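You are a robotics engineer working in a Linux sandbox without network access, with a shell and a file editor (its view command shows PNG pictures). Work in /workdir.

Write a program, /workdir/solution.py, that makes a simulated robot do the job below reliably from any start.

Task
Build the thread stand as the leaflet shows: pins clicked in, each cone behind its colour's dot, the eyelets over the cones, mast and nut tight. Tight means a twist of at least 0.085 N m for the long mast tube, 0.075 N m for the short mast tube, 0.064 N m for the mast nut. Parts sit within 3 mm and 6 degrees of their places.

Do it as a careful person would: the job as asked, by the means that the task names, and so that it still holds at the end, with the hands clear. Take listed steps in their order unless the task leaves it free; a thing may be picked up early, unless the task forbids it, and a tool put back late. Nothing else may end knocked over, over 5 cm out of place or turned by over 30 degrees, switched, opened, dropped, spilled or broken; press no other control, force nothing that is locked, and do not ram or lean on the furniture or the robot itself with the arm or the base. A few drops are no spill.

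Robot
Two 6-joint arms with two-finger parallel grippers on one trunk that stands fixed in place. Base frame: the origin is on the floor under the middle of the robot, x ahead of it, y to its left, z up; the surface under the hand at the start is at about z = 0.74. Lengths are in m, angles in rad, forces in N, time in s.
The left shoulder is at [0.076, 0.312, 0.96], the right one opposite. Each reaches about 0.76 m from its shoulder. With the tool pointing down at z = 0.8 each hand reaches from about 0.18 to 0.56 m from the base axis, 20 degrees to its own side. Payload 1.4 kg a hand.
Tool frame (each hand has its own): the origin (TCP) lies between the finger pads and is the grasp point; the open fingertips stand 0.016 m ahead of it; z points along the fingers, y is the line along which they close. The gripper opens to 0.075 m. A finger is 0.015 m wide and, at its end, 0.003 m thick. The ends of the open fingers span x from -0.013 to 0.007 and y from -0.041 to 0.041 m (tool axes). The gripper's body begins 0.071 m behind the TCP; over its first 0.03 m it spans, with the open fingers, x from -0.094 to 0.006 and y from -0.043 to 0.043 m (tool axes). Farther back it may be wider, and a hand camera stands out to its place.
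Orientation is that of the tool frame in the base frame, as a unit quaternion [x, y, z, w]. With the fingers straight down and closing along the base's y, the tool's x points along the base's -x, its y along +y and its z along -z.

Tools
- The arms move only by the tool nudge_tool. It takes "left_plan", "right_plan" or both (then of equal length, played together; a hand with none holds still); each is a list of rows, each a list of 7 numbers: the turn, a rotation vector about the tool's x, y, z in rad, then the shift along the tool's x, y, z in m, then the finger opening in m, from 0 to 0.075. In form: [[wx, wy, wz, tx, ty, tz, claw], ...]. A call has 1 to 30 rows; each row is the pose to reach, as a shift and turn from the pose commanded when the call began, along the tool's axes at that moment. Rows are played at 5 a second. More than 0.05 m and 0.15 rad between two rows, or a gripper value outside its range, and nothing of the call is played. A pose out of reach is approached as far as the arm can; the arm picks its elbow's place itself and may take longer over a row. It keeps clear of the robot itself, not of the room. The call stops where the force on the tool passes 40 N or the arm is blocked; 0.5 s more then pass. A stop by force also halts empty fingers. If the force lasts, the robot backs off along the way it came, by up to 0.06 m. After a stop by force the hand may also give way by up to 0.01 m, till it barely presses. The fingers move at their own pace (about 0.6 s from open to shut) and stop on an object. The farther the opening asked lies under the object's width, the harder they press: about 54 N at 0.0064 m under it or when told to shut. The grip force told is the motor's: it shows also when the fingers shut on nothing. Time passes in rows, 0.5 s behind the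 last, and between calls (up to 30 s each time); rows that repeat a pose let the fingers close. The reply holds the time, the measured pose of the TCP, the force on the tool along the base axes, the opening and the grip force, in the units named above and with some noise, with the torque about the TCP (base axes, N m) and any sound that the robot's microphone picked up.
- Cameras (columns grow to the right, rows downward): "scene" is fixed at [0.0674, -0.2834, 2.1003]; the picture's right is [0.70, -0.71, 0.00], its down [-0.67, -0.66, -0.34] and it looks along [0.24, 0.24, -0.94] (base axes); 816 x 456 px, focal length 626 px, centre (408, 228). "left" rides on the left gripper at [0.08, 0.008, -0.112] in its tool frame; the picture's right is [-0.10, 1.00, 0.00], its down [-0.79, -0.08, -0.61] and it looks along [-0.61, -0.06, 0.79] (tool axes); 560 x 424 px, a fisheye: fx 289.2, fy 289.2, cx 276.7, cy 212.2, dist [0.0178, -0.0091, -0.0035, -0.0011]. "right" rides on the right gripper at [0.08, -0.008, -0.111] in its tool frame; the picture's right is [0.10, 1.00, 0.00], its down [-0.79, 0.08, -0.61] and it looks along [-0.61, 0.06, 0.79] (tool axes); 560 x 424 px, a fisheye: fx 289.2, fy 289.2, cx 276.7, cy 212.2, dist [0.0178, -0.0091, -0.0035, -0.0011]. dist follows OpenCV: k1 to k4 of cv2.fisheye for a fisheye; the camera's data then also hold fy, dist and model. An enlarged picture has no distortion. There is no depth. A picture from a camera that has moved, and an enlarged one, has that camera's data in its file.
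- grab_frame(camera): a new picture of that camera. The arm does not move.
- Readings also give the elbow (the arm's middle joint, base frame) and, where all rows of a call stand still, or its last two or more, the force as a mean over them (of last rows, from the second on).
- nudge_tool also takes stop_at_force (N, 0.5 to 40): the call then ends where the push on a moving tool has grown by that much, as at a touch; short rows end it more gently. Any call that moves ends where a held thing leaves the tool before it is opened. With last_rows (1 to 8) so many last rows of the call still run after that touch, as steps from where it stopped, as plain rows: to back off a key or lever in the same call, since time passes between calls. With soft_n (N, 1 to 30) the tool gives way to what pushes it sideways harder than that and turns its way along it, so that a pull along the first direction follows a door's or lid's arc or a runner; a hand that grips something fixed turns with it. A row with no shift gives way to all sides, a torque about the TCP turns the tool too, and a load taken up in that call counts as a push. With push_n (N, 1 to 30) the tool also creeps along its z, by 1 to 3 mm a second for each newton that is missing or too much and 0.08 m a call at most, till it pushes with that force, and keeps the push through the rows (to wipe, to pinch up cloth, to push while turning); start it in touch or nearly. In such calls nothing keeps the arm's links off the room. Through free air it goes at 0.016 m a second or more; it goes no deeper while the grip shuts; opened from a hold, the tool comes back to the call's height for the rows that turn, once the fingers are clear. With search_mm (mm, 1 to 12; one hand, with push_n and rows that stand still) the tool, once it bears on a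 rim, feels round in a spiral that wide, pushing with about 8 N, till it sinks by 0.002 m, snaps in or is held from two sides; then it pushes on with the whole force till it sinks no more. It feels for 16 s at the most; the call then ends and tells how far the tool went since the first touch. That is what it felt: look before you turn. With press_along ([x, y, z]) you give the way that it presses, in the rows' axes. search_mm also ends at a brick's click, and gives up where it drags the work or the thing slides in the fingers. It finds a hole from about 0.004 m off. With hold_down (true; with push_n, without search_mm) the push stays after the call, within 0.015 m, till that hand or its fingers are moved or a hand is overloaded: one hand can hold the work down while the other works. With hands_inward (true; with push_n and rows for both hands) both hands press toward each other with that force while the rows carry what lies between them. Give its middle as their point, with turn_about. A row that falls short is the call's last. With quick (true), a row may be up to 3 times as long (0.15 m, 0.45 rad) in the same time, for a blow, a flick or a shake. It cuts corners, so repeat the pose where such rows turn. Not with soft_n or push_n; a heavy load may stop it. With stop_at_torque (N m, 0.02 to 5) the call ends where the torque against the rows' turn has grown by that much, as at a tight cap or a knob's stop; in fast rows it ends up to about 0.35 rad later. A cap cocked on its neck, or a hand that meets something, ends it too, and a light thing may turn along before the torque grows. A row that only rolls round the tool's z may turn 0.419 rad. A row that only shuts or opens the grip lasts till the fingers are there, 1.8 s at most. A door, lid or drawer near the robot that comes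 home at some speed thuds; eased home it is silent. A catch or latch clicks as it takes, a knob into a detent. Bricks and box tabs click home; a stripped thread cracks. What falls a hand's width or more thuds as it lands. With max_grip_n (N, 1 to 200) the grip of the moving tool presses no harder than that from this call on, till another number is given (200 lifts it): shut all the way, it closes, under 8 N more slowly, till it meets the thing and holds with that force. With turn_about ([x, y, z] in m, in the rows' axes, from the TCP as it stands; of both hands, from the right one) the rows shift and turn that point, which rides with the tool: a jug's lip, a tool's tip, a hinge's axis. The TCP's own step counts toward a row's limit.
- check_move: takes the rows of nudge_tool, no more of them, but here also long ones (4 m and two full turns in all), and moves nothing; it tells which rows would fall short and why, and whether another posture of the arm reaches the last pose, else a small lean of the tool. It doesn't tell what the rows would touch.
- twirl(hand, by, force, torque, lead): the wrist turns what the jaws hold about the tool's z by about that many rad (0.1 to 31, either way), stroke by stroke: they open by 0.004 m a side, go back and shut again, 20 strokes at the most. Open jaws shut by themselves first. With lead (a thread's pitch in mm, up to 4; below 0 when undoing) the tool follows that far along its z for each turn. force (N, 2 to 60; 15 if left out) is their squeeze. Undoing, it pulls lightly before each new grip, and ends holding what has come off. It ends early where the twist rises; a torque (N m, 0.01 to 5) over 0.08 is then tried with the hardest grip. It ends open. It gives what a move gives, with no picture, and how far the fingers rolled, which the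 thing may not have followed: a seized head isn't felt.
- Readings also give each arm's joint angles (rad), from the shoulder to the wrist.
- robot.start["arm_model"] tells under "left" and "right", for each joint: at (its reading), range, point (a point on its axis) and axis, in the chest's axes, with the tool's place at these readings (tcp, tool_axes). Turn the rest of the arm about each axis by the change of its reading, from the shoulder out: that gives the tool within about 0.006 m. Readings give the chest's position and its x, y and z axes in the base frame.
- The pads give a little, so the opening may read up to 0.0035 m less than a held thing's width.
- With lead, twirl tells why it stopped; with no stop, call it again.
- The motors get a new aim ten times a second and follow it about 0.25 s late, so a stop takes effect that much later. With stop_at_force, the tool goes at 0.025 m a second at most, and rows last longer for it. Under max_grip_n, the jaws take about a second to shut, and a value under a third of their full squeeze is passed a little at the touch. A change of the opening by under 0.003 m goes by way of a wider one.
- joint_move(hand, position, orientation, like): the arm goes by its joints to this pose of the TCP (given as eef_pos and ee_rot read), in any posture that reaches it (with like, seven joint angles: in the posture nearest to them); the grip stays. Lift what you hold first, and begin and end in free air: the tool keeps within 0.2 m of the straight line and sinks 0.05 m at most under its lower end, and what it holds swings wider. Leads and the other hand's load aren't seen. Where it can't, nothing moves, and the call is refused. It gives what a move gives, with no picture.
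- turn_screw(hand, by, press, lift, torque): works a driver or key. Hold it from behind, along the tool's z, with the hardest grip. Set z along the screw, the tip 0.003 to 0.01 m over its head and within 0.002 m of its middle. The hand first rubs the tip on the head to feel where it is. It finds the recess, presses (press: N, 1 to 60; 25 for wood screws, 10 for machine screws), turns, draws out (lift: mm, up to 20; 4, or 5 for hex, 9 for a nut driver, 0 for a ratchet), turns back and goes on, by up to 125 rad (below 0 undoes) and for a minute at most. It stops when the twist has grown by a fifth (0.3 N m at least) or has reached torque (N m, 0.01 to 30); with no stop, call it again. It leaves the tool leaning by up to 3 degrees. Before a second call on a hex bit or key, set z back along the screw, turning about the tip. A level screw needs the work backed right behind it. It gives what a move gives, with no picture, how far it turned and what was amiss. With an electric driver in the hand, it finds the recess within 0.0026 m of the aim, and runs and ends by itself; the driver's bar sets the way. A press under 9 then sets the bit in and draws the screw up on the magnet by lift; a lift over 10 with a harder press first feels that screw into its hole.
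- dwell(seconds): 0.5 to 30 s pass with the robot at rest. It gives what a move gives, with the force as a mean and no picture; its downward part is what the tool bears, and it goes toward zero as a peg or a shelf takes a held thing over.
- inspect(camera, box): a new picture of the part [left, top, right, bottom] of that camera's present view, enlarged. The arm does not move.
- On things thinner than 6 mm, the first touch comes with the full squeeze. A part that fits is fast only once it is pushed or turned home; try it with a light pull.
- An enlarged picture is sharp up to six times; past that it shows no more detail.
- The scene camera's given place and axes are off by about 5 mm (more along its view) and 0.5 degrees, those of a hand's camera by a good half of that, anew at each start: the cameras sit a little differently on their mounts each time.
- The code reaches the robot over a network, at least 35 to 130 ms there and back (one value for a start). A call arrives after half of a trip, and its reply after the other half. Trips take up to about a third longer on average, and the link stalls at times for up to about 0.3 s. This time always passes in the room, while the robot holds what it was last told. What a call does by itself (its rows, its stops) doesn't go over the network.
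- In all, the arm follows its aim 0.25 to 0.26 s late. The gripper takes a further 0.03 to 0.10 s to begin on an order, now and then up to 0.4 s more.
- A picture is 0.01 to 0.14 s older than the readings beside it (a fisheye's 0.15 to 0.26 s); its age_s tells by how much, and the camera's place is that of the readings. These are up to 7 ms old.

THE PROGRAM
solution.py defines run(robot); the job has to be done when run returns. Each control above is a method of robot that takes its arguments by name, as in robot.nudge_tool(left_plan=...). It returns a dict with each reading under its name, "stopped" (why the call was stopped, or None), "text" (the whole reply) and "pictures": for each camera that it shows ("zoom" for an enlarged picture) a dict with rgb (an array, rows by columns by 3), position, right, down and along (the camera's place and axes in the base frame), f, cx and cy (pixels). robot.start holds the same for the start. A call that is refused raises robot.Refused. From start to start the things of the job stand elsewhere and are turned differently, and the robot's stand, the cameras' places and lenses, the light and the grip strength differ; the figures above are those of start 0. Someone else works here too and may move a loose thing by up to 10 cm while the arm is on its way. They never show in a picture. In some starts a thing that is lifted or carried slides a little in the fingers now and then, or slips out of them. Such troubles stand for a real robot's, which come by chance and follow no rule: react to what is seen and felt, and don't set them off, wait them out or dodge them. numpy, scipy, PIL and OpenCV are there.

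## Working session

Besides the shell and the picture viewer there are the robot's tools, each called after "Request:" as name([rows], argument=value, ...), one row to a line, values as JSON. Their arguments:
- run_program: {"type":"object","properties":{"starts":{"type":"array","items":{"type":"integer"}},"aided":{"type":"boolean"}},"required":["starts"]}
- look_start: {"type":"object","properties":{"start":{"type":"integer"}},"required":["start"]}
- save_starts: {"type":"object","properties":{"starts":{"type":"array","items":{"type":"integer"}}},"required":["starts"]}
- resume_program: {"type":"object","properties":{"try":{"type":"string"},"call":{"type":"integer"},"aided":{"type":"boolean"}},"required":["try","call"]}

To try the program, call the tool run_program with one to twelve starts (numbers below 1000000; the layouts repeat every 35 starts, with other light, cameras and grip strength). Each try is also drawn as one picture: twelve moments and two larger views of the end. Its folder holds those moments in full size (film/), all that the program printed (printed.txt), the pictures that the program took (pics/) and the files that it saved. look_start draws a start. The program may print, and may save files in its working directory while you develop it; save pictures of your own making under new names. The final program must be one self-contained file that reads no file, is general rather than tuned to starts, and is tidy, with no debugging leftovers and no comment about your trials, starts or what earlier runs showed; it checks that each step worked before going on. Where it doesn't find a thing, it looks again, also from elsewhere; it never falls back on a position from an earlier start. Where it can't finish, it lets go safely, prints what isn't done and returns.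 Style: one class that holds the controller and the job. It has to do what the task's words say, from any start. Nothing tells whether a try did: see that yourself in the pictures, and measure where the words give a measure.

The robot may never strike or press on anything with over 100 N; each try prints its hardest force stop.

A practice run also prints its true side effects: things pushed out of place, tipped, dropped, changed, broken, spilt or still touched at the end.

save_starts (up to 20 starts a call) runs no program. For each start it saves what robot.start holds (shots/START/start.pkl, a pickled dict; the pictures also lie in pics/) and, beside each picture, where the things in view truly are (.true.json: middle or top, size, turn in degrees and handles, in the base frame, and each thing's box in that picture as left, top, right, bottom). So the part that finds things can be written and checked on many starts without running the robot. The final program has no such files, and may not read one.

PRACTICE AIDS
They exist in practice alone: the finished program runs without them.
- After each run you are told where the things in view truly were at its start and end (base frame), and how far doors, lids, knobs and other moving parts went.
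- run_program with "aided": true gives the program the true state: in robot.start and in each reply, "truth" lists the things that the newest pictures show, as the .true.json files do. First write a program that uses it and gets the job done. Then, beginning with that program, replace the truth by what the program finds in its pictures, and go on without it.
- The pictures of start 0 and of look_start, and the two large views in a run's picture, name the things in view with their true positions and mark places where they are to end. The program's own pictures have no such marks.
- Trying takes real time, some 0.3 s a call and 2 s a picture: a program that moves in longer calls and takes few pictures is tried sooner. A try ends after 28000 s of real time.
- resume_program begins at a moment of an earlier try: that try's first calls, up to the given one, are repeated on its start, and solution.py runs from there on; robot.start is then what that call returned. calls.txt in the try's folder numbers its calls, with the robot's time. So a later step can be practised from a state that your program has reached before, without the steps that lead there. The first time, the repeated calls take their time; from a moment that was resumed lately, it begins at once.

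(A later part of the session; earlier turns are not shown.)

```bash
cd /workdir && cat src/a_geom.py src/b_marks.py
```

```text
"""Builds the thread stand with two soft arms and their hand cameras.

Everything is worked out in the frame of the stand's base plate: the origin is the middle of
the row of holes, on the plate's top; x points away from the dots and z up.
"""
import functools
import itertools
from types import SimpleNamespace as Record

import cv2
import numpy as np
from scipy.optimize import least_squares
from scipy.ndimage import gaussian_filter1d
from scipy.spatial import ConvexHull
from scipy.spatial.distance import cdist
from scipy.spatial.transform import Rotation

SIDES = ('left', 'right')
OTHER = {'left': 'right', 'right': 'left'}
SIGN = {'left': 1, 'right': -1}
UP = np.array([0.0, 0.0, 1.0])
DEG = np.pi / 180
OPEN = 0.075


# ---------------------------------------------------------------- poses

def unit(v):
    v = np.asarray(v, float)
    return v / (np.linalg.norm(v, axis=-1, keepdims=True) + 1e-12)


def spin(vector):
    return Rotation.from_rotvec(vector).as_matrix()


def spin_of(matrix):
    return Rotation.from_matrix(matrix).as_rotvec()


def about(axis, angle):
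    """Rotation matrices about coordinate axis 0, 1 or 2, for any array of angles."""
    angle = np.asarray(angle, float)
    i, j = (axis + 1) % 3, (axis + 2) % 3
    out = np.zeros(angle.shape + (3, 3))
    out[..., axis, axis] = 1
    out[..., i, i] = out[..., j, j] = np.cos(angle)
    out[..., j, i] = np.sin(angle)
    out[..., i, j] = -out[..., j, i]
    return out


def pose(place=(0, 0, 0), turn=np.eye(3)):
    place, turn = np.asarray(place, float), np.asarray(turn, float)
    out = np.zeros(np.broadcast_shapes(place.shape[:-1], turn.shape[:-2]) + (4, 4))
    out[..., :3, :3], out[..., :3, 3], out[..., 3, 3] = turn, place, 1
    return out


def inverse(frame):
    turn = np.swapaxes(frame[..., :3, :3], -1, -2)
    return pose(-(turn @ frame[..., :3, 3:])[..., 0], turn)


def carry(frame, points):
    """Points given in a frame (or in a stack of frames), in that frame's parent."""
    points = np.asarray(points, float)
    if points.ndim == 1:
        return frame[..., :3, :3] @ points + frame[..., :3, 3]
    return points @ np.swapaxes(frame[..., :3, :3], -1, -2) + frame[..., None, :3, 3]


def shifted(frame, by):
    return pose(frame[..., :3, 3] + by, frame[..., :3, :3])


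def swung(frame, centre, angle):
    """A frame turned about the vertical through a point."""
    turn = about(2, angle)
    return pose(centre - turn @ centre, turn) @ frame


def pointed(frame, place, axis):
    """A frame moved to a place with its z along an axis, turned as little as that needs."""
    hinge = np.cross(frame[:3, 2], axis)
    return pose(place, spin(unit(hinge) * np.arctan2(np.linalg.norm(hinge), frame[:3, 2] @ axis)) @ frame[:3, :3])


def leaning(heading, lean):
    """Tool orientation: fingers down, then leaned toward a heading; they close level."""
    return about(2, heading) @ about(1, np.pi - np.asarray(lean))


def apart(a, b):
    """Distance and angle between two poses."""
    return (np.linalg.norm(a[..., :3, 3] - b[..., :3, 3], axis=-1),
            np.linalg.norm(spin_of(np.swapaxes(a[..., :3, :3], -1, -2) @ b[..., :3, :3]), axis=-1))


def between(a, b, shares):
    shares = np.asarray(shares, float)[:, None]
    turn = spin_of(b[:3, :3] @ a[:3, :3].T)
    return pose(a[:3, 3] + shares * (b[:3, 3] - a[:3, 3]), spin(shares * turn) @ a[:3, :3])


# ---------------------------------------------------------------- the arm's links

def links_of(start, side):
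    """Link lengths and joint limits, from the arm model put into its zero posture."""
    model, joints = start['arm_model'][side], [0, 1, 3, 4, 5, 6]
    at, limits, points, axes = (np.array(model[k], float)[joints] for k in ('at', 'range', 'point', 'axis'))
    zero = np.array([0, 0, 0, 0, np.pi / 2, 0])
    frame, where, ways = pose(start['chest position'], np.array(start['chest axes']).T), [], []
    for point, axis, angle in zip(points, unit(axes), zero - at):
        where.append(carry(frame, point))
        ways.append(frame[:3, :3] @ axis)
        turn = spin(axis * angle)
        frame = frame @ pose(point - turn @ point, turn)
    signs = np.sign([way[k] for way, k in zip(ways, (2, 1, 1, 1, 0, 2))])
    wrist = np.array([where[5][0], where[5][1], where[4][2]])
    flat = np.array([1, 0, 1])
    return Record(foot=np.array([*where[0][:2], where[1][2]]), shoulder=where[1][0] - where[0][0],
                  upper=(where[2] - where[1]) * flat, fore=(where[3] - where[2]) * flat,
                  neck=(wrist - where[3]) * flat, hand=carry(frame, model['tcp']) - wrist,
                  limits=np.sort((limits - zero[:, None]) * signs[:, None], axis=1))


def forward(links, q, joints=False):
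    """Tool poses for joint angles; with joints, also shoulder, elbow and both wrist points."""
    q = np.asarray(q, float)
    plane, pitch = about(2, q[..., 0]), np.cumsum(q[..., 1:4], axis=-1)
    chain = [links.foot + plane[..., 0] * links.shoulder]
    for k, link in enumerate((links.upper, links.fore, links.neck)):
        turn = plane @ about(1, pitch[..., k])
        chain.append(chain[-1] + turn @ link)
    turn = turn @ about(0, q[..., 4]) @ about(2, q[..., 5])
    tool = pose(chain[-1] + turn @ links.hand, turn)
    return (tool, np.stack(chain, axis=-2)) if joints else tool


def backward(links, tool):
    """Joint angles for tool poses, and the room left to the nearest limit (negative: out of reach)."""
    wrist = tool[..., :3, 3] - tool[..., :3, :3] @ links.hand - links.foot
    heading = np.arctan2(wrist[..., 1], wrist[..., 0])
    local = about(2, -heading) @ tool[..., :3, :3]
    pitch = np.arctan2(local[..., 0, 2], local[..., 2, 2]) % (2 * np.pi)
    wag = np.arcsin(np.clip(-local[..., 1, 2], -1, 1))
    roll = np.arctan2(local[..., 1, 0], local[..., 1, 1])
    neck = about(1, pitch) @ links.neck
    out = np.hypot(wrist[..., 0], wrist[..., 1]) - links.shoulder - neck[..., 0]
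    rise = wrist[..., 2] - neck[..., 2]
    a, b, span = np.linalg.norm(links.upper), np.linalg.norm(links.fore), np.hypot(out, rise)
    bend = np.arccos(np.clip((span ** 2 - a * a - b * b) / (2 * a * b), -1, 1))
    lift = np.arctan2(out, rise) - np.arctan2(b * np.sin(bend), a + b * np.cos(bend))
    upper, fore = (np.arctan2(link[0], link[2]) for link in (links.upper, links.fore))
    shoulder, elbow = lift - upper, bend - fore + upper
    q = np.stack([heading, shoulder, elbow, pitch - shoulder - elbow, wag, roll], axis=-1)
    room = np.minimum(q - links.limits[:, 0], links.limits[:, 1] - q).min(axis=-1)
    room = np.minimum(room, np.where(span < a + b, bend - 0.25, -0.25 + 5 * (a + b - span)))
    return q, np.minimum(room, 3 * (np.hypot(wrist[..., 0], wrist[..., 1]) - 0.1))


# ---------------------------------------------------------------- cameras

def to_pixels(view, local):
    """Pixels of points given in the camera's own axes."""
    if view.bend is None:
        return local[..., :2] / np.maximum(local[..., 2:], 1e-4) * view.f + view.centre
    off = np.hypot(local[..., 0], local[..., 1]) + 1e-12
    angle = np.minimum(np.arctan2(off, local[..., 2]), 1.45)
    return local[..., :2] * (angle * np.polyval(view.bend, angle ** 2) / off * view.f)[..., None] + view.centre


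def project(view, points):
    return to_pixels(view, (np.asarray(points) - view.pose[:3, 3]) @ view.pose[:3, :3])


def local_rays(view, pixels):
    flat = (np.asarray(pixels, float) - view.centre) / view.f
    if view.bend is None:
        return unit(np.concatenate([flat, np.ones_like(flat[..., :1])], axis=-1))
    off = angle = np.linalg.norm(flat, axis=-1, keepdims=True) + 1e-12
    for _ in range(6):
        angle = off / np.polyval(view.bend, angle ** 2)
    return np.concatenate([flat * np.sin(angle) / off, np.cos(angle)], axis=-1)


def rays(view, pixels):
    return local_rays(view, pixels) @ view.pose[:3, :3].T


def on_level(view, pixels, height):
    way = rays(view, pixels)
    return view.pose[:3, 3] + way * (height - view.pose[2, 3]) / np.minimum(way[..., 2:], -1e-3)


def in_picture(view, pixels, margin=3):
    size = np.array(view.rgb.shape[1::-1])
    inside = ((pixels > margin) & (pixels < size - 1 - margin)).all(axis=-1)
    return inside if view.bend is None else inside & (np.linalg.norm(pixels - view.centre, axis=-1) < view.f - margin)


def sample(image, pixels):
    """An image's values at a two-dimensional array of pixels."""
    pixels = np.asarray(pixels, np.float32)
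    if pixels.size == 0:
        return np.zeros(pixels.shape[:2] + image.shape[2:], np.float32)
    return np.float32(cv2.remap(image, pixels[..., 0], pixels[..., 1], cv2.INTER_LINEAR, borderMode=cv2.BORDER_REPLICATE))


def view_of(picture):
    axes = np.array([picture['right'], picture['down'], picture['along']], float).T
    bend = np.r_[np.asarray(picture['dist'])[::-1], 1] if picture.get('model') == 'fisheye' else None
    return Record(rgb=np.array(picture['rgb'], np.uint8), f=float(picture['f']), bend=bend, maps={},
                  centre=np.array([picture['cx'], picture['cy']], float) - 0.5,
                  told=pose(picture['position'], Rotation.from_matrix(axes).as_matrix()))
def mm(v): return np.round(np.asarray(v) * 1000, 1)  #DBG


# ---------------------------------------------------------------- the base plate's marks

COLOURS = ('yellow', 'green', 'red', 'blue')
HOLES = np.array([[0.0, 0.065 * k, 0.0] for k in (1.5, 0.5, -0.5, -1.5)])
MARKS = np.vstack([HOLES + [-0.036, 0, 0.0003], HOLES - 0.0003 * UP])
MARK_KINDS = COLOURS + ('hole',) * 4
MARK_RADII = (0.006,) * 4 + (0.004,) * 4


def colour_name(share):
    """Names a spot by its red, green and blue as shares of the white around it."""
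    red, green, blue = share
    if max(share) - min(share) < 0.1:
        return 'hole'
    if red > max(0.7, blue + 0.2) and green > blue + 0.15:
        return 'yellow'
    if red > max(green + 0.1, blue):
        return 'red'
    if blue > max(green, red + 0.1):
        return 'blue'
    return 'green' if green > red else 'hole'


def spots(rgb, size):
    """Spots up to size pixels wide on plain white: middle, colour name, area and roundness."""
    rgb = np.float32(rgb)
    pale = cv2.GaussianBlur(rgb.min(axis=2), (0, 0), 0.6)
    ground = cv2.morphologyEx(pale, cv2.MORPH_CLOSE, np.ones((size, size), np.uint8))
    count, labels, boxes, _ = cv2.connectedComponentsWithStats(((pale < 0.72 * ground) & (ground > 70)).astype(np.uint8))
    found = []
    for label, (x, y, w, h, area) in enumerate(boxes[1:count], 1):
        rim = 4 + min(w, h) // 9
        if area < max(4, 0.4 * w * h) or min(x, y, pale.shape[1] - x - w, pale.shape[0] - y - h) < rim:
            continue
        window = np.s_[y - rim:y + h + rim, x - rim:x + w + rim]
        inside, patch = labels[window] == label, rgb[window]
        away = cv2.distanceTransform((~inside).astype(np.uint8), cv2.DIST_L2, 3)
        ring = patch[(away > rim / 2 - 0.1) & (away < rim - 0.5)]
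        white = np.median(ring, axis=0)
        if white.min() < max(70, 0.7 * white.max()) or np.percentile(ring.min(axis=1), 10) < 0.8 * white.min():
            continue
        dark = np.maximum(1 - (patch / white).min(axis=2), 1e-3)
        core = inside & (dark >= np.percentile(dark[inside], 50))
        weight = np.clip((dark / np.median(dark[core]) - 0.2) / 0.6, 0, 1) * (away < rim / 2)
        grid = np.mgrid[window][::-1].reshape(2, -1)
        widths = np.linalg.eigvalsh(np.cov(grid, aweights=weight.ravel()))
        found.append(Record(at=grid @ weight.ravel() / weight.sum(), area=weight.sum(),
                            kind=colour_name(np.median(patch[core] / white, axis=0)),
                            round=np.sqrt(max(widths[0], 0) / widths[1])))
    return found


def plate_in(view, height):
    """The plate's pose in a view's frame, from the pattern of its marks alone; None if not there."""
    found = spots(view.rgb, 41)
    if len(found) < 6:
        return None
    places = on_level(view, np.array([s.at for s in found]), height)[:, :2] @ [1, 1j]
    marks, alike = MARKS[:, :2] @ [1, 1j], np.array([[s.kind == kind for s in found] for kind in MARK_KINDS])
    best, answer = 4.5, None
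    for a, b in itertools.combinations(range(4), 2):
        for i, j in itertools.product(np.flatnonzero(alike[a]), np.flatnonzero(alike[b])):
            scale = (places[j] - places[i]) / (marks[b] - marks[a])
            origin = places[i] - scale * marks[a]
            miss = (np.abs((origin + scale * marks)[:, None] - places) + ~alike).min(axis=1)
            score = np.clip(1.2 - miss / 0.012, 0, 1).sum()
            if 0.8 < abs(scale) < 1.25 and score > best:
                best, answer = score, pose([origin.real, origin.imag, height], about(2, np.angle(scale)))
    return answer


def match_marks(view):
    """Pairs marks with spots where the camera's pose may be off by several degrees."""
    found = spots(view.rgb, 41)
    if len(found) < 5:
        return [], None
    pixels = np.array([s.at for s in found])
    seen, due = rays(view, pixels), unit(MARKS - view.pose[:3, 3])
    alike = np.array([[s.kind == kind for s in found] for kind in MARK_KINDS])
    best, answer = 3.5, ([], None)
    for (a, i), (b, j) in itertools.combinations(np.argwhere(alike & (due @ seen.T > np.cos(0.15))), 2):
        if a == b or i == j:
            continue
        turn = Rotation.align_vectors(due[[a, b]], seen[[i, j]])[0]
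        miss = np.linalg.norm(due[:, None] - turn.apply(seen), axis=2) + ~alike
        score = np.clip(1 - miss.min(axis=1) / 0.04, 0, 1).sum()
        if score > best and turn.magnitude() < 0.16:
            hits = np.flatnonzero(miss.min(axis=1) < 0.03)
            best, answer = score, (list(hits), pixels[miss[hits].argmin(axis=1)])
    return answer


def measure_marks(view, wanted):
    """The pixels of those wanted marks that show whole near where they are due."""
    step, half = 0.0004, 60
    grid = np.pad((np.mgrid[:2 * half + 1, :2 * half + 1][::-1].transpose(1, 2, 0) - half) * step, ((0, 0), (0, 0), (0, 1)))
    hits, pixels = [], []
    for k in wanted:
        sight = MARKS[k] - view.pose[:3, 3]
        size = 2 * MARK_RADII[k] * view.f * -sight[2] / (sight @ sight)
        if size < 2.5 or not in_picture(view, project(view, MARKS[k] + grid[45:76:30, 45:76:30])).all():
            continue
        for spot in spots(sample(view.rgb, project(view, MARKS[k] + grid)), 51):
            off = np.r_[(spot.at - half) * step, 0]
            share = spot.area * step ** 2 / (np.pi * MARK_RADII[k] ** 2)
            if spot.kind == MARK_KINDS[k] and 0.75 < share < 1.4 and spot.round > 0.8 and np.linalg.norm(off) < 0.015:
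                hits.append(k)
                pixels.append(project(view, MARKS[k] + off))
    return hits, np.array(pixels)
```

```bash
cd /workdir && cat src/c_shapes.py src/e_kit.py
```

```text
# ---------------------------------------------------------------- shapes (given in mm, kept in m)

def turned(profile, at=(0, 0)):
    """A convex piece turned about z from (height, radius) pairs: its corners, finely and coarsely."""
    def corners(count, swell):
        angles = np.arange(count) * 2 * np.pi / count
        return np.array([[at[0] + swell * r * np.cos(a), at[1] + swell * r * np.sin(a), z] for z, r in profile for a in angles])
    ends = (profile[0], profile[-1])
    fine, slope = corners(40, 1.0), (ends[1][1] - ends[0][1]) / (ends[1][0] - ends[0][0])
    bulge = max(r - ends[0][1] - slope * (z - ends[0][0]) for z, r in profile)
    profile = [(z, r + bulge) for z, r in ends]
    return fine, corners(12, 1.02)


def block(xs, ys, zs):
    return (np.array(list(itertools.product(xs, ys, zs)), float),) * 2


def blade(profile, angle):
    """A thin upright plate through the z axis, from (height, radius) pairs."""
    return (np.array([(x, y, z) for z, r in profile for x in (-r, r) for y in (-0.8, 0.8)]) @ about(2, angle),) * 2


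def faces_of(corners):
    """The planes that bound a convex piece, always fourteen of them."""
    planes = ConvexHull(np.asarray(corners, float) / 1000).equations
    return np.resize(planes[np.unique(planes.round(4) + 0.0, axis=0, return_index=True)[1]], (14, 4))


def shape_of(*pieces, **more):
    """A shape's solid pieces, and points along its edges with the two faces that meet there."""
    edges = []
    for number, (corners, _) in enumerate(pieces):
        hull = ConvexHull(corners / 1000)
        for a, neighbours in enumerate(hull.neighbors):
            for b in neighbours[neighbours > a]:
                one, two = hull.equations[[a, b], :3]
                if one @ two < 0.9999:
                    start, end = hull.points[np.intersect1d(hull.simplices[a], hull.simplices[b])]
                    count = max(1, round(np.linalg.norm(end - start) / 0.002))
                    edges += [[*start + (end - start) * (k + 0.5) / count, *unit(end - start), *one, *two, number,
                               np.linalg.norm(end - start) / count] for k in range(count)]
    edges, corners = np.array(edges), np.vstack([piece[0] for piece in pieces]) / 1000
    cloud = edges[np.unique(np.rint(edges[:, :3] / 0.006), axis=0, return_index=True)[1], :3]
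    return Record(cloud=cloud, points=edges[:, :3], along=edges[:, 3:6], faces=(edges[:, 6:9], edges[:, 9:12]), piece=edges[:, 12].astype(int),
                  lengths=edges[:, 13], solids=np.array([faces_of(piece[1]) for piece in pieces]), corners=corners,
                  pieces=[piece[1] / 1000 for piece in pieces],
                  middle=(corners.min(axis=0) + corners.max(axis=0)) / 2, span=np.ptp(corners, axis=0), height=corners[:, 2].max(), **more)


def round_hull(*profile):
    """What a round part's silhouette is made from: its two widest rings, and how much it tapers."""
    (low, wide), (high, narrow) = profile
    rings = [(1.017 * r * np.cos(a), 1.017 * r * np.sin(a), z) for z, r in profile for a in np.arange(12) * np.pi / 6]
    return {'hull': np.array(rings) / 1000, 'taper': np.arctan2(wide - narrow, high - low)}


EYELETS = HOLES + [-0.045, 0, 0.007]
SHAPES = {
    'stud': shape_of(turned([(0, 5), (13, 5), (14, 4)]), shade=0),
    'rest': shape_of(turned([(0, 11), (16, 11)]), shade=0),
    'long tube': shape_of(turned([(0, 8.4), (115, 8.4)]), turned([(115, 3.8), (125.7, 3.8), (127, 2.8)]),
                          shade=0, shaft=(0.115, 0.0084), taper=0.0),
    'short tube': shape_of(turned([(0, 7), (80, 7)]), turned([(80, 2.8), (102.7, 2.8), (104, 2)]),
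                           shade=0, shaft=(0.08, 0.007), taper=0.0),
    'pin': shape_of(turned([(0, 2.8), (1.2, 4), (11, 4)]), turned([(11, 7.5), (14, 7.5)]), turned([(14, 4), (95.2, 4), (97, 2.2)]),
                    shade=0, shaft=(0.095, 0.004), taper=0.043),
    'holder': shape_of(turned([(0, 19), (2, 19)]), *(blade([(2, 18.8), (33.7, 15)], k * np.pi / 4) for k in range(4)),
                       shade=1, finned=True, bores=(0.0045, 0.0045), **round_hull((0, 19), (34, 14.4))),
    'cone': shape_of(turned([(0, 22), (6, 22)]), turned([(6, 25), (9, 26), (87, 18.5), (90, 16.5)]),
                     turned([(90, 12), (100, 11)]), shade=0, bores=(0.0195, 0.009), **round_hull((7, 26), (88, 18))),
    'nut': shape_of(turned([(0, 10), (2, 12), (13, 12), (14, 11)]), shade=1, bores=(0.003, 0.003), **round_hull((0.5, 11.8), (13.7, 11.8))),
    'arm': shape_of(turned([(0, 9), (14, 9)]), block((-6, 6), (-108, -6), (3, 11)), block((-6, 6), (6, 108), (3, 11)),
                    *(turned([(5.5, 6), (8.5, 6)], at) for at in EYELETS[:, :2] * 1000), shade=0),
}
STUD = np.array([0.045, 0.0, 0.0])


def solids_at(solids, frame):
    normals = solids[..., :3] @ frame[:3, :3].T
    return np.concatenate([normals, solids[..., 3:] - normals @ frame[:3, 3:]], axis=-1)


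def outside(solids, points):
    """How far points lie outside the nearest of some solids (negative: inside)."""
    heights = solids[..., :3] @ points.reshape(-1, 3).T + solids[..., 3:]
    return heights.max(axis=1).min(axis=0).reshape(points.shape[:-1])


BOARD, TABLE = -0.018, -0.029
BENCH = shape_of(block((-190, 110), (-320, 320), (-29, -18)), block((-48, 58), (-136, 136), (-18, 0)))
GROUND = np.vstack([BENCH.solids, [faces_of(block((-900, 900), (-900, 900), (-200, -29))[0])]])
WALL = faces_of(block((-900, 900), (630, 900), (-200, 900))[0])
ANY_LEAFLET = np.array([(x + z / 2, y, z) for x in (150, 500) for y in (-330, 320) for z in (-29, 260)])
LEAFLET = np.array([(x, y, z) for x, z in ((-5, 0), (152, 260), (200, 260), (200, 0)) for y in (-220, 220)], float)
UNSEEN = faces_of(block((-240, 200), (-600, 600), (-200, 113))[0])
TRUNK = faces_of(block((-300, 157), (-450, 450), (770, 862))[0])


def ground_at(places):
    """The height of the plate, the board or the table under some places."""
    x, y = np.asarray(places)[..., 0], np.abs(np.asarray(places)[..., 1])
    return np.where((np.abs(x - 0.005) < 0.053) & (y < 0.136), 0, np.where((np.abs(x + 0.04) < 0.15) & (y < 0.32), BOARD, TABLE))


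def table_cells(step, middle=(0, 0), radius=1.0):
    """A grid of places on the ground, over the part of the table that the hands work on."""
    places = np.mgrid[-0.23:0.171:step, -0.44:0.481:step].reshape(2, -1).T
    places = places[np.linalg.norm(places - middle[:2], axis=1) < radius]
    return np.c_[places, ground_at(places)]


def wedge(*sections):
    """The corners of a piece of a finger, from sections given as (z, back edge, thickness)."""
    return np.array([(x, y, z) for z, back, thick in sections for x in (7, back) for y in (0, thick)], float)


FINGER = [wedge((16, -7, 3.5), (-15, -30, 10)), wedge((-15, -30, 10), (-35, -64, 28)), wedge((-35, -64, 28), (-45, -92, 30), (-56, -92, 30))]
BODY = [block(*spans)[0] for spans in (((-94, 7), (-48, 48), (-55, -90)), ((-74, -14), (-30, 30), (-90, -200)),
                                       ((-14, 70), (-12, 12), (-112, -135)), ((66, 100), (-22, 22), (-104, -140)))]
FINGERTIPS = shape_of(*[((wedge((17, -6.4, 2.3), (-14, -29.5, 8.2)).clip(None, [6, 99, 99]) + [-1, 38.5, 0]) * [1, sign, 1],) * 2
                        for sign in (1, -1)], shade=1)
FINGERTIPS.lengths[FINGERTIPS.points[:, 2] < -0.0135] = 0


HAND_BALLS = np.array([(0, 0, -5, 45), (-20, 22, -55, 40), (-20, -22, -55, 40), (-65, 22, -60, 40), (-65, -22, -60, 40),
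                       (-44, 0, -120, 35), (-44, 0, -160, 35), (20, 0, -123, 20), (50, 0, -123, 20), (83, 0, -122, 25)]) / 1000


@functools.lru_cache(maxsize=None)
def gripper_at(gap_mm):
    pieces = [(piece + [0, gap_mm / 2, 0]) * [1, sign, 1] for piece in FINGER for sign in (1, -1)] + BODY
    return Record(solids=np.array([faces_of(piece) for piece in pieces]), corners=np.vstack(pieces) / 1000)


def gripper(gap):
    """The fingers and the gripper's body in the tool's frame, as solids and as their corners."""
    return gripper_at(int(round(gap * 1000)))


def blocked(solids, eye, points, swell, through=1.0):
    """Which solids stand between the eye and each point (through above 1: also behind it)."""
    start = solids[..., :3] @ eye + solids[..., 3] - swell
    rate = np.einsum('skd,nd->nsk', solids[..., :3], points - eye)
    cross = -start / np.where(np.abs(rate) < 1e-9, 1e-9, rate)
    enter = np.where(rate <= -1e-9, cross, 0).max(axis=2)
    return enter < np.minimum(np.where(rate > -1e-9, cross, through).min(axis=2), through)


def unhidden(lens, camera, solids):
    """A mask of the pixels that see past some solids."""
    height, width = lens.rgb.shape[:2]
    pixels = np.mgrid[1.5:height:4, 1.5:width:4][::-1].transpose(1, 2, 0)
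    hidden = blocked(solids, camera[:3, 3], carry(camera, local_rays(lens, pixels.reshape(-1, 2))), 0.003).any(axis=1)
    mask = in_picture(lens, pixels, 5) & ~hidden.reshape(pixels.shape[:2])
    return cv2.resize(np.float32(mask), (width, height), interpolation=cv2.INTER_NEAREST)


# ---------------------------------------------------------------- fitting outlines to pictures

def outline(shape, frame, view, screens):
    """A shape's outline where the view shows it: points, pixels, and the outward direction there."""
    eye = carry(inverse(frame), view.pose[:3, 3])
    sight = eye - shape.points
    keep = np.flatnonzero(((sight * shape.faces[0]).sum(axis=1) > 0) != ((sight * shape.faces[1]).sum(axis=1) > 0))
    own = blocked(shape.solids, eye, shape.points[keep], 0.0003, 3.0)
    own[np.arange(len(keep)), shape.piece[keep]] = False
    keep = keep[~own.any(axis=1)]
    points = carry(frame, shape.points[keep])
    pixels = project(view, points)
    along = project(view, points + 0.001 * shape.along[keep] @ frame[:3, :3].T) - pixels
    outward = project(view, points + 0.001 * (shape.faces[0] + shape.faces[1])[keep] @ frame[:3, :3].T) - pixels
    normals = unit(along[:, ::-1] * [1, -1])
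    normals *= np.sign((normals * outward).sum(axis=1, keepdims=True))
    scale = view.f / np.linalg.norm(sight[keep], axis=1)
    weights = np.minimum(np.linalg.norm(along, axis=1) * shape.lengths[keep] * 1000 / np.maximum(3, 0.002 * scale), 1)
    shown = in_picture(view, pixels, 6) & ((points - view.pose[:3, 3]) @ view.pose[:3, 2] > 0.02)
    if hasattr(view, 'free'):
        shown &= sample(view.free, pixels[None])[0] > 0.99
    if len(screens) and shown.any():
        shown[shown] = ~blocked(screens, view.pose[:3, 3], points[shown], 0.0012, 0.985).any(axis=1)
    return Record(points=points[shown], pixels=pixels[shown], normals=normals[shown], weights=weights[shown], scale=scale[shown])


def edge_strength(view, pixels, normals, reach, shade):
    """How much of an edge lies at each half pixel along the normals, from 0 to 1.
    With shade 1 only edges that grow brighter outward count."""
    offsets = np.arange(-2 * reach - 2, 2 * reach + 3) / 2
    line = pixels[:, None] + normals[:, None] * offsets[:, None]
    side = normals[:, None, ::-1] * [1, -1]
    strip = np.log(sum(sample(view.rgb, line + k * side) for k in (-1, 0, 1)) / 3 + 25)
    slope = gaussian_filter1d(strip, 1.6 if view.bend is not None else 2.4, axis=1, order=1, mode='nearest')[:, 2:-2] * 2
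    size = np.sqrt((slope ** 2).mean(axis=2) + 3 * slope.var(axis=2))
    if shade:
        size *= slope.mean(axis=2) * shade > 0
    ridge = np.maximum(size - gaussian_filter1d(size, 3, axis=1, mode='nearest'), 0)
    return ridge / (0.008 + cv2.dilate(ridge, np.ones((1, 9), np.uint8))) * np.tanh(size / (0.12 if shade else 0.05)) ** 0.5


def best_shift(strength, slopes, weights, search):
    """The parameters (in units of their spreads) that lay most outline points on edges.
    slopes tells by how many pixels each of them moves each point along its normal."""
    rows, half = np.arange(len(strength)), strength.shape[1] // 2
    offsets = (np.arange(strength.shape[1]) - half) / 2
    count, starts = slopes.shape[1], np.zeros((1, slopes.shape[1]))
    if search:
        spread = np.linalg.norm(slopes, axis=1).mean()
        wide = cv2.dilate(strength, np.ones((1, 2 * int(1 + spread / 4) + 1), np.uint8))
        tries = np.random.default_rng(0).normal(size=(3000, count)) * np.linspace(0.2, 1.3, 3000)[:, None]
        cells = np.clip(np.rint(2 * tries @ slopes.T).astype(int) + half, 0, 2 * half)
        order = np.argsort(0.5 * (tries ** 2).sum(axis=1) - wide[rows, cells] @ weights)
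        for shift in tries[order[:60]]:
            if len(starts) < 7 and np.abs((starts - shift) @ slopes.T).mean(axis=1).min() > 1 + spread / 6:
                starts = np.vstack([starts, shift])
    best = None
    for shift in starts:
        for width in (3, 2, 1.5, 1, 1, 0.8, 0.8) if search else (1.5, 1, 1, 0.8, 0.8, 0.8):
            due = slopes @ shift
            pull = strength * np.exp(-0.5 * ((offsets - due[:, None]) / width) ** 2)
            mass = pull.sum(axis=1) + 1e-9
            trust = weights * mass / (mass + 0.7)
            grip = slopes.T @ (slopes * trust[:, None]) / width ** 2 + np.eye(count)
            target = due + 1.4 * (pull @ offsets / mass - due)
            shift = np.linalg.solve(grip, slopes.T @ (trust * target) / width ** 2)
        hits = (strength * (np.abs(offsets - (slopes @ shift)[:, None]) < 0.8)).max(axis=1)
        score = hits @ weights - 0.5 * shift @ shift
        if best is None or score > best.score:
            best = Record(shift=shift, score=score, share=hits @ weights / weights.sum(), grip=grip)
    return best


def fit_outline(shape, frame, sights, moves):
    moves = np.array(moves, float)
    best = Record(frame=frame, share=0.0, seen=0.0, score=0.0)
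    for search in (True, False):
        middle, parts = carry(frame, shape.middle), []
        for view, screens in sights:
            line = outline(shape, frame, view, screens)
            if line.weights.sum() > 3:
                moved = line.points + 0.01 * (moves[:, None, :3] + np.cross(moves[:, None, 3:], line.points - middle))
                line.slopes = (100 * (project(view, moved) - line.pixels) * line.normals).sum(axis=2).T
                parts.append((view, line))
        if not parts:
            return best
        slopes = np.vstack([np.c_[line.slopes, np.outer(line.scale * (0.0005 if shape.shade else 0.0002), np.eye(len(parts))[k])]
                            for k, (_, line) in enumerate(parts)])
        reach = int(np.clip(2.5 * np.linalg.norm(slopes, axis=1).max(), 6, 70)) if search else 6
        strength = np.vstack([edge_strength(view, line.pixels, line.normals, reach, shape.shade) for view, line in parts])
        weights = np.concatenate([line.weights for _, line in parts])
        best = best_shift(strength, slopes, weights, search)
        step = best.shift[:len(moves)] @ moves
        frame = pose(middle + step[:3], spin(step[3:])) @ pose(-middle) @ frame
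        best.frame, best.seen = frame, weights.sum()
    return best


def fit_shape(shape, frame, sights, moves):
    """Fits a shape's pose to views. sights holds (view, solids that may hide it); moves holds the ways
    the pose may be off, each a shift and a turn about the shape's middle of a likely size.
    Gives the pose, the share of the outline that lies on edges, and how much outline was seen."""
    if not hasattr(shape, 'finned'):
        return fit_outline(shape, frame, sights, moves)
    fit = max((fit_outline(shape, frame @ pose(turn=about(2, angle)), sights, [*moves, [0, 0, 0, *0.06 * frame[:3, 2]]])
               for angle in np.arange(5) * 9 * DEG), key=lambda one: one.score)
    fit.frame = pointed(frame, fit.frame[:3, 3], fit.frame[:3, 2])
    return fit


def redirected(view, seen, due):
    """A view turned a little, so that what it shows at one point comes to lie at another."""
    eye = view.pose[:3, 3]
    return Record(**{**vars(view), 'pose': pose(eye, spin(np.cross(unit(seen - eye), unit(due - eye))) @ view.pose[:3, :3])})


def fit_views(shape, frame, sights, moves):
    """Fits a shape's pose to views that need not quite agree: they are first turned to meet at its middle."""
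    fits, middle = [fit_shape(shape, frame, [sight], moves) for sight in sights], carry(frame, shape.middle)
    if len(fits) < 2:
        return fits[0] if fits else Record(frame=frame, share=0.0, seen=0.0)
    seen = np.array([carry(fit.frame, shape.middle) for fit in fits])
    ways = unit(seen - [view.pose[:3, 3] for view, _ in sights])
    grips = np.array([(np.eye(3) - np.outer(way, way)) * fit.share ** 3 for way, fit in zip(ways, fits)])
    step = np.linalg.solve(grips.sum(axis=0) + 0.005 * np.eye(3), np.einsum('nij,nj->i', grips, seen - middle))
    sights = [(redirected(view, point, middle + step), screens) for (view, screens), point in zip(sights, seen)]
    return fit_shape(shape, shifted(frame, step), sights, np.array(moves) * [0.3, 0.3, 0.3, 1, 1, 1])


def slides(*sizes):
    return [[*np.eye(3)[k] * size, 0, 0, 0] for k, size in enumerate(sizes) if size]


def tilts(*sizes):
    return [[0, 0, 0, *np.eye(3)[k] * size] for k, size in enumerate(sizes) if size]


# ---------------------------------------------------------------- the kit

KIT = [('cone', colour) for colour in COLOURS] + [(kind, None) for kind in 4 * ['holder'] + ['nut', 'arm', 'long tube', 'short tube'] + 4 * ['pin']]
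HOVER, STAND_OFF, LIFT = 0.02, 0.05, 0.035
PROOF_TWIST = 0.15
SURE = 0.6
LEANS = np.array([-60, -45, -25, 0, 15, 30, 38, 45, 52, 60, 67, 75, 90, 120]) * DEG


def handling(holds, width, opening, squeeze, stands=False, early=(0,), rests=(), headings=range(0, 360, 10), thread=None):
    """How a kind of part is handled; lengths in mm, forces in N.
    holds: the heights where it may be pinched, each with how far ahead of the pads' middle; width: what the fingers then span.
    stands: whether it may be stood on the table. early: how far above its seat it may be let go.
    rests: where blocks stand under it on the board."""
    options = np.array([(height / 1000, ahead / 1000, lean, 0.6 * rank + abs(lean - 0.75))
                        for rank, (height, ahead) in enumerate(holds) for lean in LEANS])
    grasps = pose(options[:, None, :1] * UP, leaning(np.array(headings) * DEG, options[:, 2:3])) @ pose(-options[:, None, 1:2] * UP)
    return Record(grasps=grasps, costs=options[:, 3:], hold=options[0, :2], width=width / 1000, opening=opening / 1000, squeeze=squeeze,
                  stands=stands, early=np.array(early) / 1000, rests=np.array(rests) / 1000, thread=thread)


def thread(run, turns, squeeze, twist, proof):
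    """run: how far (mm) a part is drawn in by its thread, in about so many turns. It is turned with the squeeze (N) until
    the twist (N m) is felt, and then pulled up with the proof squeeze, at which the fingers slip before the thread suffers."""
    return Record(run=run / 1000, turns=turns, squeeze=squeeze, twist=twist, proof=proof)


HANDLING = {
    'cone': handling([(78, 0)], 39, 58, 30, stands=True),
    'holder': handling([(21, 4), (25, 9)], 33, 54, 30, stands=True, early=(0, 15, 30)),
    'nut': handling([(14, 8), (10, 12)], 24, 40, 25, stands=True, thread=thread(6, 6.5, 16, 0.09, 28)),
    'arm': handling([(11, 8)], 18, 36, 40, rests=[(0, -70), (0, 70)], headings=(80, 90, 100, 260, 270, 280)),
    'pin': handling([(80, 0), (84, 12)], 8, 30, 200, rests=[(0, 0)]),
    'long tube': handling([(100, 0), (90, 10)], 17, 40, 200, rests=[(0, 0)], thread=thread(4, 3.2, 32, 0.12, 40)),
    'short tube': handling([(68, 0), (64, 10)], 14, 36, 200, rests=[(0, 0)], thread=thread(4, 3.2, 32, 0.12, 48)),
}


def errand(kind, place, depth, guide, colour=None):
    """A step of the leaflet: a part goes to a place, depth (mm) below the mouth where it meets its guide (None: a hole)."""
    return Record(kind=kind, colour=colour, seat=pose(place), depth=depth / 1000, guide=guide, name=' '.join(filter(None, (colour, kind))))


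ERRANDS = ([errand('long tube', STUD, 14, 'stud'), errand('short tube', STUD + 0.115 * UP, 12, 'long tube')]
           + [errand('pin', hole - 0.011 * UP, 11, None) for hole in HOLES[::-1]]
           + [errand('holder', hole + 0.003 * UP, 83, 'pin') for hole in HOLES[::-1]]
           + [errand('cone', hole, 86, 'holder', colour) for hole, colour in zip(HOLES[::-1], COLOURS[::-1])]
           + [errand('arm', STUD + 0.195 * UP, 24, 'short tube'), errand('nut', STUD + 0.209 * UP, 10, 'short tube')])


def sways(part, size):
    """The ways in which a part may be turned from its pose, as far as they show."""
    return tilts(size, size, 2 * size * (part.kind == 'arm'))


def levelled(frame):
    """A round part's frame turned about its own axis until its y is level."""
    across = unit(np.cross(UP, frame[:3, 2])) if abs(frame[2, 2]) < 0.99 else unit(np.cross(frame[:3, 2], [1, 0, 0]))
    return pose(frame[:3, 3], np.stack([np.cross(across, frame[:3, 2]), across, frame[:3, 2]], axis=1))
```

```bash
cd /workdir && cat src/d_finding.py
```

```text
# ---------------------------------------------------------------- finding parts in pictures

HUES = {'yellow': (0.22, -1.15), 'green': (-0.55, -0.48), 'red': (1.15, 0.0), 'blue': (-0.47, 0.36)}


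def layer(view, name):
    """A map of a view: its lightness, its glints, the run of its edges, its dark things or those of a colour."""
    if name not in view.maps:
        light = np.log(cv2.GaussianBlur(np.float32(view.rgb), (0, 0), 0.7) + 12)
        hue = light[..., ::2] - light[..., 1:2]
        if name == 'light':
            value = light.mean(axis=2)
        elif name == 'glint':
            specks = cv2.morphologyEx(light.mean(axis=2), cv2.MORPH_TOPHAT, cv2.getStructuringElement(cv2.MORPH_ELLIPSE, (9, 9)))
            value = cv2.GaussianBlur(cv2.dilate(np.tanh(specks / 0.2), np.ones((3, 3), np.uint8)), (0, 0), 1.0)
        elif name == 'grain':
            down, right = np.gradient(light, axis=(0, 1))
            moments = np.stack([right ** 2 - down ** 2, 2 * right * down, right ** 2 + down ** 2], axis=2).mean(axis=3)
            moments = cv2.GaussianBlur(moments, (0, 0), 1.2)
            value = moments[..., :2] / (moments[..., 2:] + 0.012 ** 2)
        elif name == 'dark':
            value = -2 * light.max(axis=2) - 3 * np.maximum(np.linalg.norm(hue, axis=2) - 0.25, 0)
        else:
            share = hue @ [1, 1j] / complex(*HUES[name])
            value = np.clip(2.5 * (share.real - 1.5 * np.abs(share.imag)) - 0.5, 0, 1)
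        view.maps[name] = np.float32(value)
    return view.maps[name]


def without(view, pieces, before=None):
    """A view with some convex pieces, given by their corners, left out of what it shows; or only those before a point."""
    free, eye = np.ones_like(view.free), view.pose[:3, 3]
    for corners in pieces:
        corners = corners[(corners - eye) @ view.pose[:3, 2] > 0.01]
        if len(corners) > 2 and (before is None or np.linalg.norm((corners.mean(axis=0) - eye)[:2]) < np.linalg.norm((before - eye)[:2])):
            cv2.fillConvexPoly(free, cv2.convexHull(np.int32(np.rint(project(view, corners)))), 0)
    return Record(**{**vars(view), 'free': view.free * cv2.erode(free, np.ones((3, 3), np.uint8))})


def shown(view, points):
    """Whether a view shows these points near enough to tell anything about them."""
    sight = points - view.pose[:3, 3]
    free = sample(view.free, project(view, points).reshape(-1, 1, 2)).reshape(points.shape[:-1])
    return (free > 0.99) & (np.linalg.norm(sight, axis=-1) < 0.5) & (sight @ view.pose[:3, 2] > 0.04)


def nearest_views(views, point, most):
    return sorted((view for view in views if shown(view, point[None])[0]), key=lambda view: np.linalg.norm(view.pose[:3, 3] - point))[:most]


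def pooled(views, points, measure):
    """The mean of a measure over the views that show each point. What only one view speaks for counts little."""
    values, weights = np.zeros((2, len(views) + 1, len(points)))
    for k, view in enumerate(views):
        rows = np.flatnonzero(shown(view, points))
        if len(rows):
            values[k, rows], weights[k, rows] = measure(view, rows)
            weights[k] *= np.minimum(0.3 / np.linalg.norm(points - view.pose[:3, 3], axis=1), 1.5)
    weights[(values * weights).argmax(axis=0), np.arange(len(points))] *= 0.3
    return (values * weights).sum(axis=0) / (weights.sum(axis=0) + 0.3)


def circle(count, radius=1.0):
    angles = np.arange(count) * 2 * np.pi / count
    return radius * np.c_[np.cos(angles), np.sin(angles), 0 * angles]


def peaks(points, votes, spacing, least, most):
    """The numbers of the points with most votes, each some way off the ones before."""
    found, votes = [], votes.copy()
    while len(found) < most and votes.max(initial=0) > least:
        found.append(int(np.argmax(votes)))
        votes[np.linalg.norm(points - points[found[-1]], axis=1) < spacing] = 0
    return found


def blob_votes(views, name, points, inner, outer):
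    """How much each point looks like the middle of a dark or coloured blob whose size lies between two radii."""
    def measure(view, rows):
        middle = project(view, points[rows])[:, None]
        scale = view.f / np.linalg.norm(points[rows] - view.pose[:3, 3], axis=1)[:, None, None]
        within = sample(layer(view, name), middle + scale * circle(6, inner)[:, :2]).mean(axis=1)
        round_it = np.sort(sample(layer(view, name), middle + scale * circle(12, outer)[:, :2]), axis=1)[:, 7]
        return np.clip(within - round_it, 0, 1), 1
    return pooled(views, points, measure)


def rod_scores(shape, frames, views):
    """How well the two sides of a rod's shaft and the glint of its tip show, for each of many poses."""
    lines = carry(frames, np.linspace(0.017, shape.shaft[0] - 0.004, 7)[:, None] * UP)
    tips = carry(frames, (shape.height - 0.002) * UP)

    def sides(view, rows):
        pixels = project(view, lines[rows])
        run = pixels[:, -1] - pixels[:, 0]
        normal = unit(run[:, ::-1] * [1, -1])
        half = (shape.shaft[1] * view.f / np.linalg.norm(lines[rows] - view.pose[:3, 3], axis=2))[..., None] * normal[:, None]
        double = np.c_[normal[:, 0] ** 2 - normal[:, 1] ** 2, 2 * normal[:, 0] * normal[:, 1]][:, None]
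        one, two = ((sample(layer(view, 'grain'), pixels + sign * half) * double).sum(axis=2) for sign in (1, -1))
        free = sample(view.free, pixels)
        value = ((0.25 * (one + two) + 0.5 * np.minimum(one, two)) * free).sum(axis=1) / (free.sum(axis=1) + 1e-6)
        return np.maximum(value, 0), free.mean(axis=1) * np.minimum(np.linalg.norm(run, axis=1) / 30, 1)

    def tip(view, rows):
        return sample(layer(view, 'glint'), project(view, tips[rows, None]))[:, 0], 1

    return np.sqrt(pooled(views, lines[:, 3], sides) * pooled(views, tips, tip))


def silhouette_scores(shape, name, frames, views):
    """How well a round shape's silhouette parts something dark or coloured from the ground, for each of many poses."""
    corners = carry(frames, shape.hull)

    def measure(view, rows):
        pixels = project(view, corners[rows])
        hull = np.take_along_axis(pixels, (pixels @ circle(16)[:, :2].T).argmax(axis=1)[..., None], axis=1)
        sides = np.roll(hull, -1, axis=1) - hull
        rim = np.concatenate([hull + share * sides for share in (0.25, 0.75)], axis=1)
        outward = np.tile(unit(sides[..., ::-1] * [1, -1]), (1, 2, 1))
        step = np.clip(0.0018 * view.f / np.linalg.norm(corners[rows, 0] - view.pose[:3, 3], axis=1), 1.6, 4)[:, None, None]
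        beyond, within, deep = (sample(layer(view, name), places) for places in (
            rim + step * outward, rim - step * outward, 0.5 * (rim + pixels.mean(axis=1, keepdims=True))))
        lengths = np.tile(np.linalg.norm(sides, axis=2), (1, 2))
        weights = lengths * sample(view.free, rim + step * outward)
        value = 0.6 * np.tanh(1.5 * (within - beyond)) + 0.4 * np.tanh(1.5 * (deep - beyond))
        return (value * weights).sum(axis=1) / (weights.sum(axis=1) + 1e-6), weights.sum(axis=1) / lengths.sum(axis=1)
    return pooled(views, carry(frames, shape.middle), measure)


def bore_scores(shape, frames, views):
    """How well the dark bore shows in the end that faces the camera, for each of many poses."""
    def measure(view, rows):
        facing = (unit(view.pose[:3, 3] - frames[rows, :3, 3]) * frames[rows, :3, 2]).sum(axis=1)
        low, high = (np.vstack([circle(4, 0.4 * radius), circle(8, radius + 0.0014)]) + height * UP
                     for radius, height in zip(shape.bores, (0, shape.height)))
        points = np.where(facing[:, None, None] > 0, carry(frames[rows], high), carry(frames[rows], low))
        light = sample(layer(view, 'light'), project(view, points))
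        return np.tanh((np.sort(light[:, 4:], axis=1)[:, :5].mean(axis=1) - light[:, :4].mean(axis=1)) / 0.25), facing ** 2
    return pooled(views, carry(frames, shape.middle), measure)


def resting(shape, places, axes):
    """Poses of a round shape that touches the ground, its middle over some places and its axis along some ways."""
    places, axes = np.broadcast_arrays(places, unit(axes))
    across = unit(np.cross([0.01, 1, 0.013], axes))
    turns = np.stack([across, np.cross(axes, across), axes], axis=-1)
    frames = pose(places - turns @ shape.middle, turns)
    points = carry(frames, shape.cloud)
    return shifted(frames, (ground_at(points) - points[..., 2]).max(axis=-1)[..., None] * UP)


def improve(shape, score, place, axis, spread, lean):
    """Improves a resting pose by trying ever smaller changes of its place and of its axis."""
    random = np.random.default_rng(0)
    best = np.r_[place, axis]
    for size in (1, 0.6, 0.35, 0.2):
        tries = best + size * random.normal(size=(150, 6)) * [spread, spread, 0, lean, lean, lean]
        best = tries[np.argsort(score(resting(shape, tries[:, :3], tries[:, 3:])))[-6:]].mean(axis=0)
    frame = resting(shape, best[:3], best[3:])
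    return Record(frame=frame, score=score(frame[None])[0])


def blob_poses(shape, name, views, place):
    """The likely poses of a dark or coloured round part near a place. Any but the upright one has to fit clearly better."""
    def score(frames):
        return 0.75 * silhouette_scores(shape, name, frames, views) + 0.25 * bore_scores(shape, frames, views)

    standing = improve(shape, score, place, UP, 0.006, 0)
    places = carry(standing.frame, shape.middle) + np.random.default_rng(0).normal(size=(40, 3)) * 0.004
    axes = np.vstack([circle(count, np.sin(tilt)) + np.cos(tilt) * UP
                      for tilt, count in ((0.3, 8), (0.55, 8), (np.pi / 2 + shape.taper, 20), (np.pi, int(shape.taper > 0)))])
    scores = score(resting(shape, places, axes[:, None]).reshape(-1, 4, 4)).reshape(len(axes), -1)
    others = [improve(shape, score, places[scores[k].argmax()], axes[k], 0.002, 0.1) for k in peaks(axes, scores.max(axis=1), 0.45, 0, 4)]
    level = np.ptp(ground_at(carry(standing.frame, shape.hull))) == 0
    return [standing] + [Record(frame=one.frame, score=one.score - 0.03) for one in others if one.frame[2, 2] < 0.98 or not level]


def find_blobs(kind, name, views, cells, known, most):
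    """The likeliest poses of cones of a colour, or of dark holders or nuts."""
    shape = SHAPES[kind]
    radius, points = shape.corners[:, 0].max(), cells + 0.4 * shape.height * UP
    votes = blob_votes([without(view, known) for view in views], name, points, 0.35 * radius, max(1.5 * radius, 0.6 * shape.height))
    return [one for k in peaks(points, votes, 1.8 * radius, 0.3, most)
            for one in blob_poses(shape, name, [without(view, known, points[k]) for view in nearest_views(views, points[k], 8)], points[k])]


def find_rods(kind, views, cells, known, most):
    """The likeliest poses of standing pins or tubes."""
    shape, found = SHAPES[kind], []
    for k in peaks(cells, rod_scores(shape, pose(cells), [without(view, known) for view in views]), 0.012, 0.2, most):
        near = [without(view, known, cells[k]) for view in nearest_views(views, cells[k] + shape.middle, 8)]
        rod = improve(shape, lambda frames: rod_scores(shape, frames, near), cells[k], UP, 0.003, 0)
        fit = fit_shape(shape, rod.frame, [(view, []) for view in near], slides(0.0015, 0.0015, 0.001) + tilts(0.015, 0.015))
        found.append(Record(frame=fit.frame, score=np.sqrt(rod.score * fit.share)))
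    return found


def find_arm(views, cells, known):
    """The likeliest poses of the guide arm, from the colours of its eyelets and the outline of its bar."""
    views, points, found = [without(view, known) for view in views], cells[cells[:, 2] < 0] + 0.015 * UP, []
    spots_of = [points[peaks(points, blob_votes(views, colour, points, 0.004, 0.012), 0.02, 0.05, 4)] for colour in COLOURS]
    for a, b in itertools.combinations(range(4), 2):
        for one, two in itertools.product(spots_of[a], spots_of[b]):
            scale = complex(*(two - one)[:2]) / complex(*(EYELETS[b] - EYELETS[a])[:2])
            turn = about(2, np.angle(scale))
            frame = pose((one + two - turn @ (EYELETS[a] + EYELETS[b])) / 2, turn)
            if abs(abs(scale) - 1) < 0.1 and all(max(np.divide(apart(frame, old.frame), (0.008, 0.1))) > 1 for old in found):
                fit = fit_shape(SHAPES['arm'], frame, [(view, []) for view in nearest_views(views, frame[:3, 3], 5)],
                                slides(0.003, 0.003, 0.005) + tilts(0, 0, 0.04))
                found.append(Record(frame=fit.frame, score=fit.share))
    return found


def find_leaflet(views):
    """The pose of the leaflet's lower edge, from the line of shadow under it; None where that does not show."""
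    xs, ys = np.arange(0.1, 0.3, 0.002), np.arange(-0.42, 0.42, 0.004)
    points = np.stack(np.meshgrid(xs, ys, [TABLE]), axis=-1).reshape(-1, 3)

    def measure(view, rows):
        light = sample(layer(view, 'light'), project(view, points[rows, None] + np.outer([0, -0.009, 0.006], [1, 0, 0])))
        return np.clip((light[:, 1:].min(axis=1) - light[:, 0]) / 0.06, 0, 1), 1

    shadow = np.float32(pooled(views, points, measure)).reshape(len(ys), len(xs))
    x, y, turn = np.mgrid[0.13:0.23:0.003, -0.16:0.16:0.008, -0.3:0.3:0.015].reshape(3, -1)
    frames = pose(np.c_[x, y, np.full(len(x), TABLE)], about(2, turn))
    edges = (carry(frames, np.outer(np.linspace(-0.21, 0.21, 50), [0, 1, 0]))[..., :2] - [xs[0], ys[0]]) / [0.002, 0.004]
    scores = np.concatenate([sample(shadow, some).mean(axis=1) for some in np.array_split(edges, 4)])
    return frames[scores.argmax()] if scores.max() > 0.25 else None
```

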